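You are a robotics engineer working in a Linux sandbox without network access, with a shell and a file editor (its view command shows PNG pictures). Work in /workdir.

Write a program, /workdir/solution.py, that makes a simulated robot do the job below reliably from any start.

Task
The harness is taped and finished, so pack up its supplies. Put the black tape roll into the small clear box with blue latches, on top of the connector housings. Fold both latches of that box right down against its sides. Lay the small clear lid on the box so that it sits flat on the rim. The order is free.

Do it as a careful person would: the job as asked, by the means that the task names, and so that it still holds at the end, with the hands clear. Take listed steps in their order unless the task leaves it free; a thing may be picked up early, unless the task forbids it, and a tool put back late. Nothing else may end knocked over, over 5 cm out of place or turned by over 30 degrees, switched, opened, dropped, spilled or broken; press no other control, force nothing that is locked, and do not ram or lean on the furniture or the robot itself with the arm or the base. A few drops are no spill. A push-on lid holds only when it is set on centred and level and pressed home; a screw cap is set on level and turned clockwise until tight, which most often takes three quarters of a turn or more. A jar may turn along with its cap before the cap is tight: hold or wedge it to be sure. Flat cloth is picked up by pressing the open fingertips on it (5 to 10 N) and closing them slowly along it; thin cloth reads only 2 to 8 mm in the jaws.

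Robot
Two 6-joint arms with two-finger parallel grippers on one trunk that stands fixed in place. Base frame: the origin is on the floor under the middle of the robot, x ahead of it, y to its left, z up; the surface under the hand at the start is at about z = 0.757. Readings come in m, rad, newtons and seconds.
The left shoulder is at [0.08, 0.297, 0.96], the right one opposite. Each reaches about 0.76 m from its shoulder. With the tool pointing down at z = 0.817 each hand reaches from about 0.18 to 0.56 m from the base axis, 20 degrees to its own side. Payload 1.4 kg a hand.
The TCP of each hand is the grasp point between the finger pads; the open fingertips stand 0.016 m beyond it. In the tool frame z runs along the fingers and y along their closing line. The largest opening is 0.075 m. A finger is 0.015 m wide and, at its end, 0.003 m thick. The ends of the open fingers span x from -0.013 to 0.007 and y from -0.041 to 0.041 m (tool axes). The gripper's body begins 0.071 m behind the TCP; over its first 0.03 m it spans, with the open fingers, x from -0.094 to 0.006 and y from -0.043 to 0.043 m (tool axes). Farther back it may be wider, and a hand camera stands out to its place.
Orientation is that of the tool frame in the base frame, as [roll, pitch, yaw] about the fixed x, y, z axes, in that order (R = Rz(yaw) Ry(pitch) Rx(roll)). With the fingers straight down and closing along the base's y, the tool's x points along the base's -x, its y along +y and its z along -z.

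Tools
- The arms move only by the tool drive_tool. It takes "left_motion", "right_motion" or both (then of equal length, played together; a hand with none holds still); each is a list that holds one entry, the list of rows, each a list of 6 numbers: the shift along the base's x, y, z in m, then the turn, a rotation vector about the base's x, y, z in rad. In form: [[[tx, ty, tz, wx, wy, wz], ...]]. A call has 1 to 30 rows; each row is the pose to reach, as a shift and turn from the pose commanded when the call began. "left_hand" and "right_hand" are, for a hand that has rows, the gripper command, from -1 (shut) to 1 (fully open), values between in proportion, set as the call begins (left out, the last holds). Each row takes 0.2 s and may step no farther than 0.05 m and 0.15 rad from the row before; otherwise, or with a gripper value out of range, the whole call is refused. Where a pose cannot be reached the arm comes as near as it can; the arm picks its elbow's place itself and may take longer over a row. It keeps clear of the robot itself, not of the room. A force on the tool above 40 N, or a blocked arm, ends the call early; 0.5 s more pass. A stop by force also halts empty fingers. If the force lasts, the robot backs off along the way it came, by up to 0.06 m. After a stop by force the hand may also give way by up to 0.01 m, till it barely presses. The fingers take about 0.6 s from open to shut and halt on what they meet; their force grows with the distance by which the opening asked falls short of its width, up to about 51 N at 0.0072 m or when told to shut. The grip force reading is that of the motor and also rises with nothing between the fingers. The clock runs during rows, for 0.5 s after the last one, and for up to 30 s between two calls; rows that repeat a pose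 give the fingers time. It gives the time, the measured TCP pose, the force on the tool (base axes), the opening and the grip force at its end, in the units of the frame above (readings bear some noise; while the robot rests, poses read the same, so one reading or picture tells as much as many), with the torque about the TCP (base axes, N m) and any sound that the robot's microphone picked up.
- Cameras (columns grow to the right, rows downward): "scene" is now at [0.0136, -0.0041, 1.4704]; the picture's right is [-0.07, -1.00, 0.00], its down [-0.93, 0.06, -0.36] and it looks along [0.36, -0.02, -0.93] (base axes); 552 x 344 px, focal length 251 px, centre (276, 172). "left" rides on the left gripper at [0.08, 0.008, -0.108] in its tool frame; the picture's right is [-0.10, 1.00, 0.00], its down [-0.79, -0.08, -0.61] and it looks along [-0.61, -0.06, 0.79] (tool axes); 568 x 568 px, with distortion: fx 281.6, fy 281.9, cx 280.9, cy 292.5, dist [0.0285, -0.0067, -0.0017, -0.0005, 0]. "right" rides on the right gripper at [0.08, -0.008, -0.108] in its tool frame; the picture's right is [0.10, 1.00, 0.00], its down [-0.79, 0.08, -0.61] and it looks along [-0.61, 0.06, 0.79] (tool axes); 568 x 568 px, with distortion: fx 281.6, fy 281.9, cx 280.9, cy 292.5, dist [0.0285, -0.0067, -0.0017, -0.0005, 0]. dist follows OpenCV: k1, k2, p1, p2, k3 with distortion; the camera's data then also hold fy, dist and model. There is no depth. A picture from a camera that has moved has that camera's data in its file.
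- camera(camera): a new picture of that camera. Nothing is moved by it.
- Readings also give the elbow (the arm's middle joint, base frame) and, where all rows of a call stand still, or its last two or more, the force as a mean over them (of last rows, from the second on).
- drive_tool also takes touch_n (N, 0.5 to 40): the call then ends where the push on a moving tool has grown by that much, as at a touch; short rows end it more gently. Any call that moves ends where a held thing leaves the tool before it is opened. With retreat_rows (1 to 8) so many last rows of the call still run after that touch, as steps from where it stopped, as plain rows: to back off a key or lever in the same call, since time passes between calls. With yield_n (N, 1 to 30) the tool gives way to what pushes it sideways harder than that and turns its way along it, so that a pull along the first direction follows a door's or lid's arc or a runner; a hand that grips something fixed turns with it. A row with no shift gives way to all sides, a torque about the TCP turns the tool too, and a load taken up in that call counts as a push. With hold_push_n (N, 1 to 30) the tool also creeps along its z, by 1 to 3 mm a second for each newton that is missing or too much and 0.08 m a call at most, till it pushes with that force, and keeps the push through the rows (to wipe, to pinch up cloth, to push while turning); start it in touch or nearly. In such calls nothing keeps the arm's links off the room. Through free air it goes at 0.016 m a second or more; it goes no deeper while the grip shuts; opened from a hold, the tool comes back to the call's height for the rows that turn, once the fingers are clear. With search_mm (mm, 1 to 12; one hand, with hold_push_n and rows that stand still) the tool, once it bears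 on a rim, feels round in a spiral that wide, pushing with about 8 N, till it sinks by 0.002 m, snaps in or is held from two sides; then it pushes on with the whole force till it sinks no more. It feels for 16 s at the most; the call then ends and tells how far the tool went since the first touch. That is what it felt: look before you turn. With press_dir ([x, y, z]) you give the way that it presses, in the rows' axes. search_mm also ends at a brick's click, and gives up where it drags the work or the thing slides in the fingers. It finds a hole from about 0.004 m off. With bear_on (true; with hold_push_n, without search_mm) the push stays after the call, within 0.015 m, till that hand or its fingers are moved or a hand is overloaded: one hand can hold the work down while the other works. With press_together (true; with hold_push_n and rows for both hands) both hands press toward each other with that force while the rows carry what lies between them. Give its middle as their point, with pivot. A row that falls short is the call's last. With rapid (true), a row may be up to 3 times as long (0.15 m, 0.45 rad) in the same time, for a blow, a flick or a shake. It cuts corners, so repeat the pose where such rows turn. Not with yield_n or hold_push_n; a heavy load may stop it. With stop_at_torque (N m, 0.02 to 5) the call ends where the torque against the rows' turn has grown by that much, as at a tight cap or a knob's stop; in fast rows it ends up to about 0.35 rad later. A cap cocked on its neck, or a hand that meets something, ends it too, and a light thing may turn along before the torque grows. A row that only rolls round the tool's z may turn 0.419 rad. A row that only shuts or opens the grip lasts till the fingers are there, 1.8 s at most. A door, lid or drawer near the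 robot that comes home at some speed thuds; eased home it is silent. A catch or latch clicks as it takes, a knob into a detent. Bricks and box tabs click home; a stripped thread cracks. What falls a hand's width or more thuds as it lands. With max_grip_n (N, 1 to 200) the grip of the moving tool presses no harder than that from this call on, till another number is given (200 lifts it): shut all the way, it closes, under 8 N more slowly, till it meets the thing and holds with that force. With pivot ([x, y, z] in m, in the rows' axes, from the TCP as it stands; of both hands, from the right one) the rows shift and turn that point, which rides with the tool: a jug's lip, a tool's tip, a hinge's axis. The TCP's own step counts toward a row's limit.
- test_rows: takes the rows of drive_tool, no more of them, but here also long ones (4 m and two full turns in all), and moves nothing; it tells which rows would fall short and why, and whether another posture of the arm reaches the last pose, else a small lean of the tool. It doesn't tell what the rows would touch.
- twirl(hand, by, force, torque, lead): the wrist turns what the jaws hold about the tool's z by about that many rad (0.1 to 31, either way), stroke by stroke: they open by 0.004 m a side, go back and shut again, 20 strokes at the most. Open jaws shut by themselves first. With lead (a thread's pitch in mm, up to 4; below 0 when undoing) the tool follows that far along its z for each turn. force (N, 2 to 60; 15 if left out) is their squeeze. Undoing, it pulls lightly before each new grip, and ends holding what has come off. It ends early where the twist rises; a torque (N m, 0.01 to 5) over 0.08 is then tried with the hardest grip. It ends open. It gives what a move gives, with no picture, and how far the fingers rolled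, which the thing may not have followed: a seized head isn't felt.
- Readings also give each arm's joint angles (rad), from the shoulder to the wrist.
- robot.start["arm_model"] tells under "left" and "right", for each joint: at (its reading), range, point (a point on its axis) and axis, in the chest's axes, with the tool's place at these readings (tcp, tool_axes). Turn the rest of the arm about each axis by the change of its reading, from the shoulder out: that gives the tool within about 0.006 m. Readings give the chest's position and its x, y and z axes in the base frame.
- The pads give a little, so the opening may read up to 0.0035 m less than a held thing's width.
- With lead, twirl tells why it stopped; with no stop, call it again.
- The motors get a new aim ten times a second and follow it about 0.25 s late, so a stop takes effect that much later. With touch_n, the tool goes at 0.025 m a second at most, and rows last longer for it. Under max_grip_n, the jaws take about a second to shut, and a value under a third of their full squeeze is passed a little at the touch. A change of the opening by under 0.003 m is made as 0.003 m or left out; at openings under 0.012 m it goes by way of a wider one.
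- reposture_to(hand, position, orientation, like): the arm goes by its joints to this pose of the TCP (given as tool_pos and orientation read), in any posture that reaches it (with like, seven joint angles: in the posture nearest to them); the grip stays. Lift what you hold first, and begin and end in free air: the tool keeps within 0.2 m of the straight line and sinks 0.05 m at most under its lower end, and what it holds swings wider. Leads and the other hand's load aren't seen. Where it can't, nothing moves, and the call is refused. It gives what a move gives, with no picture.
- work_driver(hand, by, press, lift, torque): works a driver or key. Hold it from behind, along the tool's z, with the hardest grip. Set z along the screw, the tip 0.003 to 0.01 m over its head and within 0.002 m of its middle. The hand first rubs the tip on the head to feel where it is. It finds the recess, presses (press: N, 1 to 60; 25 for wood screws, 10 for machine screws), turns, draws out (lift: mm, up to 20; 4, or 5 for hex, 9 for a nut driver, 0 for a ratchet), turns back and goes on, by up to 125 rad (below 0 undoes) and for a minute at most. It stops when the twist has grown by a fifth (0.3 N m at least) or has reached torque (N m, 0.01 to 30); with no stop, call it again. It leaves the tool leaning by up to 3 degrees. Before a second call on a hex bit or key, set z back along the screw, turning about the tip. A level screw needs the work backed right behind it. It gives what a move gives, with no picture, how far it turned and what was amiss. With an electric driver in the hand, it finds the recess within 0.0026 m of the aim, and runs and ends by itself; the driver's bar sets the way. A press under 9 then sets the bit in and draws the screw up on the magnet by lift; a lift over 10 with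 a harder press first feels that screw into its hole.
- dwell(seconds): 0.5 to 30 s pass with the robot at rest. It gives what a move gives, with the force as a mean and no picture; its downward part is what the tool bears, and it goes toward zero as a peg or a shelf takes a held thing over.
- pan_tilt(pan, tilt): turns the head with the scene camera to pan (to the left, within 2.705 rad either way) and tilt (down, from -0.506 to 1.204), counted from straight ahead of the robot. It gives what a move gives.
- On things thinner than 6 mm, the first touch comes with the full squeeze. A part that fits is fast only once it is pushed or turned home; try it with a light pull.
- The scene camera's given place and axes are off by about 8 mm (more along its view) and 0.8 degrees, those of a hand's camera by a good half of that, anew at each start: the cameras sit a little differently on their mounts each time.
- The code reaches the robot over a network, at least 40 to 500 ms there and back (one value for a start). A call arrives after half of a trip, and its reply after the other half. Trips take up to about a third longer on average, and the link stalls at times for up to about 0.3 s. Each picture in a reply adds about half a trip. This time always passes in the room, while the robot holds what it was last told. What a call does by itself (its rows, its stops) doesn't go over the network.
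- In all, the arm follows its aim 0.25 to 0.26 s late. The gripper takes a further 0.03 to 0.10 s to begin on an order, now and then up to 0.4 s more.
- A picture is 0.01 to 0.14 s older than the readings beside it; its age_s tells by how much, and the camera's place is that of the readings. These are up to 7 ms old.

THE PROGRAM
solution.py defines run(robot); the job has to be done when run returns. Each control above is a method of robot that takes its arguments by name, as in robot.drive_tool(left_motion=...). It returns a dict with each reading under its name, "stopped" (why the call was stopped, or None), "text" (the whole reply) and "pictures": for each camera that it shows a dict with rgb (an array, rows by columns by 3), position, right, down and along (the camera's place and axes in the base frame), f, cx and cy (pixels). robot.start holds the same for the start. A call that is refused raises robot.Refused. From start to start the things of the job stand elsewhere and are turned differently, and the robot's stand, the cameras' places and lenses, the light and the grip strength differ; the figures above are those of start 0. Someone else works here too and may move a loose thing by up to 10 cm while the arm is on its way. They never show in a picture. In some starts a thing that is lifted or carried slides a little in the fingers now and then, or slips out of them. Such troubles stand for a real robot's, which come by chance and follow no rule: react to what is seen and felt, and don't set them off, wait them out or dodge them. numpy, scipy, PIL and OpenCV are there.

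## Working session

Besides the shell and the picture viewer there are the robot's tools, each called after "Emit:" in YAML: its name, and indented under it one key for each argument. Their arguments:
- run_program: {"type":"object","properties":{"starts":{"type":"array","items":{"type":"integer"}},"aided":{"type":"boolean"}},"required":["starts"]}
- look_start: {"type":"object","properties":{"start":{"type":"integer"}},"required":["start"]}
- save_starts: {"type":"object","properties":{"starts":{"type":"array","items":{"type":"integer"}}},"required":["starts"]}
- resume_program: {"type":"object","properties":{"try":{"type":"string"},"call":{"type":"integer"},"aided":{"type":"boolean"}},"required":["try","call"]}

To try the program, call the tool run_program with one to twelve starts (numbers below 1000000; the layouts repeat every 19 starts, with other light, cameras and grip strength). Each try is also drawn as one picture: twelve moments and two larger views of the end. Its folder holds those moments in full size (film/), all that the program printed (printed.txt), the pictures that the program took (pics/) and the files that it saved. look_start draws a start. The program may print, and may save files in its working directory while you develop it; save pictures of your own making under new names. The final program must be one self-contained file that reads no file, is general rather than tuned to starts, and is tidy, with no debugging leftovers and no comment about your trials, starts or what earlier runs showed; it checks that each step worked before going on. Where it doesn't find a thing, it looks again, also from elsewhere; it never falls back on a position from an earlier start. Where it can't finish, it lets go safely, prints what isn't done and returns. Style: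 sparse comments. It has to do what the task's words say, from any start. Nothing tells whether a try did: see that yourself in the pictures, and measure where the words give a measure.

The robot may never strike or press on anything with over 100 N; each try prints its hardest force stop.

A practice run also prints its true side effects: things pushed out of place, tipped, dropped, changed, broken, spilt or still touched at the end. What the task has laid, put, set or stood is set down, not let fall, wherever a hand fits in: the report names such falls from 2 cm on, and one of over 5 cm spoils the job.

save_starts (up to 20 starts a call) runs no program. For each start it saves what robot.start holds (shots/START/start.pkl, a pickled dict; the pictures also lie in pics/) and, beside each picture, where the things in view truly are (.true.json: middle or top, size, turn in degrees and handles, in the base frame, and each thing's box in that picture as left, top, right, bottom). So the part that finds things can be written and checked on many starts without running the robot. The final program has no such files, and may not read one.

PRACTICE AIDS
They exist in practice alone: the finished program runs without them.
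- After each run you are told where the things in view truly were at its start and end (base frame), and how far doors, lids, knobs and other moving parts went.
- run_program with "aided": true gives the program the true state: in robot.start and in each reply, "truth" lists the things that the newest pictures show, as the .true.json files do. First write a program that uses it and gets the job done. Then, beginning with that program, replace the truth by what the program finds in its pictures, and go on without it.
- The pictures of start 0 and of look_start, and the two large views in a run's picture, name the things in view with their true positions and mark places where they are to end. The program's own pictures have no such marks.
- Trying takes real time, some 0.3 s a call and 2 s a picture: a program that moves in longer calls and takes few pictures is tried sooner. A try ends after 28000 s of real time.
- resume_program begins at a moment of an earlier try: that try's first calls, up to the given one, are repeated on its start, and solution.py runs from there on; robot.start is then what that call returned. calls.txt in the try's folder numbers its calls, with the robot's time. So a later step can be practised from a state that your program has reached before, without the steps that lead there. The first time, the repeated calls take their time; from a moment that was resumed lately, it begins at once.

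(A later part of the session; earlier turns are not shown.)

Emit:
run_program:
  starts: [520,521,522,523,524,525]

```text
start 520: the program ran to its end; ended at 627 s after 329 calls; force stops 0; side effects: none; picture: runs/088_start520/film.png
truly, at the start (base frame, m): left latch of the small parts box middle [0.632, -0.07, 0.819], turned to 180.0 degrees (shut 0.0, open 180.0); right latch of the small parts box middle [0.531, 0.005, 0.819], turned to 180.0 degrees (shut 0.0, open 180.0); insulating tape middle [0.591, -0.216, 0.764], turned 13.0 degrees; small parts box middle [0.582, -0.033, 0.783], turned 143.0 degrees; small box lid middle [0.342, -0.174, 0.765], turned 113.0 degrees; small box rim top [0.582, -0.033, 0.81], turned 143.0 degrees; grey lead terminal farther from the olive bench middle [0.516, -0.263, 0.757], turned 160.0 degrees; connector housing middle [0.53, -0.051, 0.764], turned 120.0 degrees; connector housing middle [0.554, -0.069, 0.764], turned -148.0 degrees; connector housing middle [0.548, -0.027, 0.764], turned -108.0 degrees; connector housing middle [0.579, -0.088, 0.764], turned -103.0 degrees; connector housing middle [0.572, -0.045, 0.764], turned 143.0 degrees; connector housing middle [0.566, -0.002, 0.764], turned -118.0 degrees; connector housing middle [0.597, -0.063, 0.764], turned -59.0 degrees; grey lead middle [0.611, -0.169, 0.756]; tester power switch middle [0.62, -0.322, 0.832], turned to -22.0 degrees (shut -22.0, open 22.0)
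truly, at the end (base frame, m): left latch of the small parts box middle [0.632, -0.07, 0.79], turned to -0.0 degrees (shut 0.0, open 180.0); right latch of the small parts box middle [0.527, 0.007, 0.79], turned to -0.0 degrees (shut 0.0, open 180.0); insulating tape middle [0.579, -0.033, 0.778], turned 29.0 degrees; small parts box middle [0.579, -0.031, 0.783], turned 144.0 degrees; small box lid middle [0.58, -0.034, 0.82], turned 144.0 degrees; small box rim top [0.579, -0.031, 0.81], turned 144.0 degrees; small plug housing middle [0.574, -0.558, 0.77], turned 157.0 degrees; small plug housing middle [0.576, -0.548, 0.771], turned 105.0 degrees
truly, parts that move: left latch of the small parts box turns from 0 (shut) to 180 (open) degrees: 180 at the start, -0 to 180 on the way, -0 at the end; right latch of the small parts box turns from 0 (shut) to 180 (open) degrees: 180 at the start, -0 to 180 on the way, -0 at the end; tester power switch turns from -22 (shut) to 22 (open) degrees: -22 at the start, -22 to -22 on the way, -22 at the end; test button slides from 0 (shut) to 4 (open) mm: -0 at the start, -0 to -0 on the way, -0 at the end

start 521: the program ran to its end; ended at 747 s after 374 calls; force stops 0; side effects: none; picture: runs/088_start521/film.png
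truly, at the start (base frame, m): left latch of the small parts box middle [0.626, 0.016, 0.815], turned to 180.0 degrees (shut 0.0, open 180.0); right latch of the small parts box middle [0.509, 0.061, 0.815], turned to 180.0 degrees (shut 0.0, open 180.0); insulating tape middle [0.502, -0.226, 0.76], turned 122.0 degrees; small parts box middle [0.567, 0.039, 0.779], turned 159.0 degrees; small box lid middle [0.378, -0.139, 0.761], turned -53.0 degrees; small box rim top [0.567, 0.039, 0.806], turned 159.0 degrees; connector housing middle [0.533, 0.036, 0.76], turned -92.0 degrees; connector housing middle [0.544, 0.064, 0.76], turned -103.0 degrees; connector housing middle [0.522, 0.007, 0.76], turned 136.0 degrees; connector housing middle [0.555, 0.092, 0.76], turned 87.0 degrees; 6-way harness connector middle [0.573, 0.184, 0.756], turned -130.0 degrees; grey lead terminal farther from the olive bench middle [0.57, -0.205, 0.753], turned 170.0 degrees; small black harness plug middle [0.549, 0.267, 0.754], turned 135.0 degrees; connector housing middle [0.562, 0.024, 0.76], turned 158.0 degrees; connector housing middle [0.573, 0.053, 0.76], turned 178.0 degrees; connector housing middle [0.551, -0.004, 0.76], turned -132.0 degrees
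truly, at the end (base frame, m): left latch of the small parts box middle [0.629, 0.015, 0.786], turned to -0.0 degrees (shut 0.0, open 180.0); right latch of the small parts box middle [0.508, 0.062, 0.786], turned to -0.0 degrees (shut 0.0, open 180.0); insulating tape middle [0.567, 0.04, 0.774], turned 92.0 degrees; small parts box middle [0.569, 0.038, 0.779], turned 159.0 degrees; small box lid middle [0.567, 0.035, 0.816], turned -21.0 degrees; small box rim top [0.569, 0.038, 0.806], turned 159.0 degrees
truly, parts that move: left latch of the small parts box turns from 0 (shut) to 180 (open) degrees: 180 at the start, -0 to 180 on the way, -0 at the end; right latch of the small parts box turns from 0 (shut) to 180 (open) degrees: 180 at the start, -0 to 180 on the way, -0 at the end; tester power switch turns from -22 (shut) to 22 (open) degrees: -22 at the start, -22 to -22 on the way, -22 at the end; test button slides from 0 (shut) to 4 (open) mm: -0 at the start, -0 to -0 on the way, -0 at the end

start 522: the program ran to its end; ended at 623 s after 356 calls; force stops 0; side effects: none; picture: runs/088_start522/film.png
truly, at the start (base frame, m): left latch of the small parts box middle [0.529, 0.062, 0.821], turned to 180.0 degrees (shut 0.0, open 180.0); right latch of the small parts box middle [0.481, -0.054, 0.821], turned to 180.0 degrees (shut 0.0, open 180.0); insulating tape middle [0.581, -0.181, 0.768], turned 152.0 degrees; small parts box middle [0.505, 0.004, 0.785], turned -113.0 degrees; small box lid middle [0.362, -0.182, 0.767], turned -137.0 degrees; small box rim top [0.505, 0.004, 0.812], turned -113.0 degrees; connector housing middle [0.451, -0.007, 0.766], turned 176.0 degrees; connector housing middle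 [0.479, -0.018, 0.766], turned -14.0 degrees; connector housing middle [0.463, 0.022, 0.766], turned 154.0 degrees; connector housing middle [0.508, -0.03, 0.766], turned -4.0 degrees; grey lead terminal farther from the olive bench middle [0.542, -0.237, 0.759], turned 166.0 degrees; connector housing middle [0.491, 0.01, 0.766], turned -94.0 degrees; connector housing middle [0.536, -0.042, 0.766], turned -136.0 degrees; connector housing middle [0.519, -0.002, 0.766], turned -113.0 degrees; connector housing middle [0.475, 0.05, 0.766], turned -112.0 degrees; connector housing middle [0.503, 0.038, 0.766], turned 136.0 degrees
truly, at the end (base frame, m): left latch of the small parts box middle [0.53, 0.06, 0.792], turned to -0.0 degrees (shut 0.0, open 180.0); right latch of the small parts box middle [0.477, -0.059, 0.792], turned to -0.0 degrees (shut 0.0, open 180.0); insulating tape middle [0.505, 0.001, 0.781], turned 152.0 degrees; small parts box middle [0.504, 0.001, 0.785], turned -114.0 degrees; small box lid middle [0.501, 0.0, 0.822], turned -114.0 degrees; small box rim top [0.504, 0.001, 0.812], turned -114.0 degrees
truly, parts that move: left latch of the small parts box turns from 0 (shut) to 180 (open) degrees: 180 at the start, -0 to 180 on the way, -0 at the end; right latch of the small parts box turns from 0 (shut) to 180 (open) degrees: 180 at the start, -0 to 180 on the way, -0 at the end; test button slides from 0 (shut) to 4 (open) mm: -0 at the start, -0 to -0 on the way, -0 at the end; tester power switch turns from -22 (shut) to 22 (open) degrees: -22 at the start, -22 to -22 on the way, -22 at the end

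start 523: the program ran to its end; ended at 611 s after 329 calls; force stops 0; side effects: none; picture: runs/088_start523/film.png
truly, at the start (base frame, m): left latch of the small parts box middle [0.472, 0.183, 0.82], turned to 180.0 degrees (shut 0.0, open 180.0); right latch of the small parts box middle [0.423, 0.067, 0.82], turned to 180.0 degrees (shut 0.0, open 180.0); insulating tape middle [0.626, 0.014, 0.766], turned 121.0 degrees; small parts box middle [0.448, 0.125, 0.784], turned -113.0 degrees; small box lid middle [0.346, -0.06, 0.766], turned 24.0 degrees; small box rim top [0.448, 0.125, 0.811], turned -113.0 degrees; connector housing middle [0.418, 0.171, 0.765], turned -112.0 degrees; connector housing middle [0.406, 0.142, 0.765], turned 154.0 degrees; connector housing middle [0.394, 0.114, 0.765], turned 175.0 degrees; connector housing middle [0.446, 0.159, 0.765], turned 136.0 degrees; connector housing middle [0.434, 0.131, 0.765], turned -94.0 degrees; connector housing middle [0.422, 0.102, 0.765], turned -14.0 degrees; connector housing middle [0.474, 0.147, 0.765], turned 45.0 degrees; connector housing middle [0.462, 0.119, 0.765], turned -113.0 degrees; connector housing middle [0.45, 0.091, 0.765], turned -4.0 degrees; connector housing middle [0.502, 0.135, 0.765], turned 1.0 degrees
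truly, at the end (base frame, m): left latch of the small parts box middle [0.474, 0.189, 0.791], turned to -0.0 degrees (shut 0.0, open 180.0); right latch of the small parts box middle [0.42, 0.07, 0.791], turned to -0.0 degrees (shut 0.0, open 180.0); insulating tape middle [0.446, 0.127, 0.779], turned 135.0 degrees; small parts box middle [0.447, 0.13, 0.784], turned -114.0 degrees; small box lid middle [0.447, 0.128, 0.821], turned 65.0 degrees; small box rim top [0.447, 0.13, 0.811], turned -114.0 degrees
truly, parts that move: left latch of the small parts box turns from 0 (shut) to 180 (open) degrees: 180 at the start, -0 to 180 on the way, -0 at the end; right latch of the small parts box turns from 0 (shut) to 180 (open) degrees: 180 at the start, -0 to 180 on the way, -0 at the end; tester power switch turns from -22 (shut) to 22 (open) degrees: -22 at the start, -22 to -22 on the way, -22 at the end; test button slides from 0 (shut) to 4 (open) mm: -0 at the start, -0 to -0 on the way, -0 at the end

start 524: the program ran to its end; ended at 882 s after 431 calls; force stops 0; side effects: none; picture: runs/088_start524/film.png
truly, at the start (base frame, m): left latch of the small parts box middle [0.505, 0.084, 0.832], turned to 180.0 degrees (shut 0.0, open 180.0); right latch of the small parts box middle [0.386, 0.042, 0.832], turned to 180.0 degrees (shut 0.0, open 180.0); insulating tape middle [0.552, -0.168, 0.779], turned -31.0 degrees; small parts box middle [0.446, 0.063, 0.796], turned -161.0 degrees; small box lid middle [0.421, -0.237, 0.778], turned 43.0 degrees; small box rim top [0.446, 0.063, 0.823], turned -161.0 degrees; connector housing middle [0.432, 0.01, 0.777], turned 176.0 degrees; connector housing middle [0.422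, 0.039, 0.777], turned -52.0 degrees; connector housing middle [0.412, 0.067, 0.777], turned -62.0 degrees; connector housing middle [0.461, 0.02, 0.777], turned -92.0 degrees; connector housing middle [0.402, 0.096, 0.777], turned 127.0 degrees; connector housing middle [0.451, 0.049, 0.777], turned -161.0 degrees; connector housing middle [0.441, 0.077, 0.777], turned -142.0 degrees; connector housing middle [0.49, 0.03, 0.777], turned -47.0 degrees; connector housing middle [0.431, 0.106, 0.777], turned 106.0 degrees; connector housing middle [0.48, 0.059, 0.777], turned -3.0 degrees
truly, at the end (base frame, m): left latch of the small parts box middle [0.514, 0.081, 0.803], turned to -0.0 degrees (shut 0.0, open 180.0); right latch of the small parts box middle [0.391, 0.038, 0.803], turned to -0.0 degrees (shut 0.0, open 180.0); insulating tape middle [0.449, 0.059, 0.792], turned -15.0 degrees; small parts box middle [0.453, 0.059, 0.796], turned -161.0 degrees; small box lid middle [0.453, 0.06, 0.833], turned 19.0 degrees; small box rim top [0.453, 0.059, 0.823], turned -161.0 degrees
truly, parts that move: left latch of the small parts box turns from 0 (shut) to 180 (open) degrees: 180 at the start, -0 to 180 on the way, -0 at the end; right latch of the small parts box turns from 0 (shut) to 180 (open) degrees: 180 at the start, -0 to 180 on the way, -0 at the end; test button slides from 0 (shut) to 4 (open) mm: -0 at the start, -0 to -0 on the way, -0 at the end; tester power switch turns from -22 (shut) to 22 (open) degrees: -22 at the start, -22 to -22 on the way, -22 at the end

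start 525: the program ran to its end; ended at 844 s after 444 calls; force stops 0; side effects: none; picture: runs/088_start525/film.png
truly, at the start (base frame, m): left latch of the small parts box middle [0.5, 0.098, 0.816], turned to 180.0 degrees (shut 0.0, open 180.0); right latch of the small parts box middle [0.558, -0.013, 0.816], turned to 180.0 degrees (shut 0.0, open 180.0); insulating tape middle [0.645, -0.121, 0.763], turned -42.0 degrees; small parts box middle [0.529, 0.042, 0.78], turned -62.0 degrees; small box lid middle [0.329, -0.186, 0.763], turned 16.0 degrees; small box rim top [0.529, 0.042, 0.808], turned -62.0 degrees; connector housing middle [0.474, 0.048, 0.762], turned -62.0 degrees; connector housing middle [0.501, 0.062, 0.762], turned -174.0 degrees; connector housing middle [0.488, 0.021, 0.762], turned -155.0 degrees; connector housing middle [0.528, 0.076, 0.762], turned 96.0 degrees; connector housing middle [0.515, 0.035, 0.762], turned -43.0 degrees; grey lead terminal farther from the olive bench middle [0.537, -0.179, 0.754], turned 166.0 degrees; connector housing middle [0.542, 0.049, 0.762], turned -63.0 degrees; connector housing middle [0.53, 0.008, 0.762], turned 36.0 degrees; 6-way harness connector middle [0.564, 0.21, 0.757], turned -133.0 degrees; connector housing middle [0.569, 0.064, 0.762], turned 7.0 degrees
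truly, at the end (base frame, m): left latch of the small parts box middle [0.491, 0.101, 0.787], turned to -0.0 degrees (shut 0.0, open 180.0); right latch of the small parts box middle [0.555, -0.012, 0.787], turned to -0.0 degrees (shut 0.0, open 180.0); insulating tape middle [0.522, 0.041, 0.776], turned 7.0 degrees; small parts box middle [0.523, 0.045, 0.78], turned -60.0 degrees; small box lid middle [0.525, 0.044, 0.818], turned -60.0 degrees; small box rim top [0.523, 0.045, 0.808], turned -60.0 degrees
truly, parts that move: left latch of the small parts box turns from 0 (shut) to 180 (open) degrees: 180 at the start, -0 to 180 on the way, -0 at the end; right latch of the small parts box turns from 0 (shut) to 180 (open) degrees: 180 at the start, -0 to 180 on the way, -0 at the end; tester power switch turns from -22 (shut) to 22 (open) degrees: -22 at the start, -22 to -22 on the way, -22 at the end; test button slides from 0 (shut) to 4 (open) mm: -0 at the start, -0 to -0 on the way, -0 at the end
Setback: the box has moved.
Setback: the box is not as it was expected.
Setback: the tape was not found.
```

```bash
cd /workdir && cmp solution.py runs/088_start525/solution.py && cmp solution.py runs/086_start507/solution.py && echo "same as tested"; grep -n "^import\|^from\|print(" solution.py; grep -n "LOG\|truth\|pickle\|imwrite\|np.load\|/workdir" solution.py; grep -n "#" solution.py | grep -v -- "-----" | sed 's/^\([0-9]*\):.*#/\1 #/' | cut -c1-130; cat runs/08[678]_*/printed.txt | sort | uniq -c
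```

```text
same as tested
2:import collections
3:import contextlib
4:import itertools
5:import re
7:import cv2
8:import numpy as np
9:from scipy import ndimage, optimize, sparse
10:from scipy.spatial.transform import Rotation
2031:                print(f"Setback: {setback}.")
2042:        print(f"Not done: {amiss}.")
16 # middle of the table top within reach
73 # Errors of an arm: joint offsets, sag under gravity, gear play, the camera's turn and shift on its mount,
74 # and the shift of the arm's foot.
81 # N m per rad between a joint and its aim
82 # m per N by which the fingertips give without the motors seeing it
83 # between the fingertips, in the tool frame
84 # upper arm upright, the rest straight ahead
172 # Sections of a finger in the tool frame: z, x of the slanted edge, thickness. The straight edge is at x = 0.006.
181 # numbers of balls
368 # y beyond the inner face
618 # across the latches and along them, at the rim
621 # upright: out, up
1093 # rad by which each joint trails its aim
1146 # balls in the tool frame
1147 # postures in which a step went wrong
1191 # the robot has dropped the other hand's push
1199 # a latch that gives way feels like a loss
1414 # folds from which a latch counts as past each stage
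1648 # the other arm may have to make room first
1694 # it stays where someone else has put it
1836 # against the fingertips' sliding toward the hinge
1869 # a latch that still stands out wedges the hand upward the first time
1926 # the jaws centre the thing between them
1947 # rising, the tips drag nothing
1984 # a lid that is on the box is only shifted after a second look
1996 # the box cannot be made out through the lid: the other hand has to look first
      1 Setback: a pose is out of the left arm's reach.
      3 Setback: a thing slipped from the right hand.
      1 Setback: the box has moved.
      8 Setback: the box is not as it was expected.
      1 Setback: the lid is not where it was seen.
      1 Setback: the tape was not found.
      1 Setback: there is no clear way for the left arm.
```

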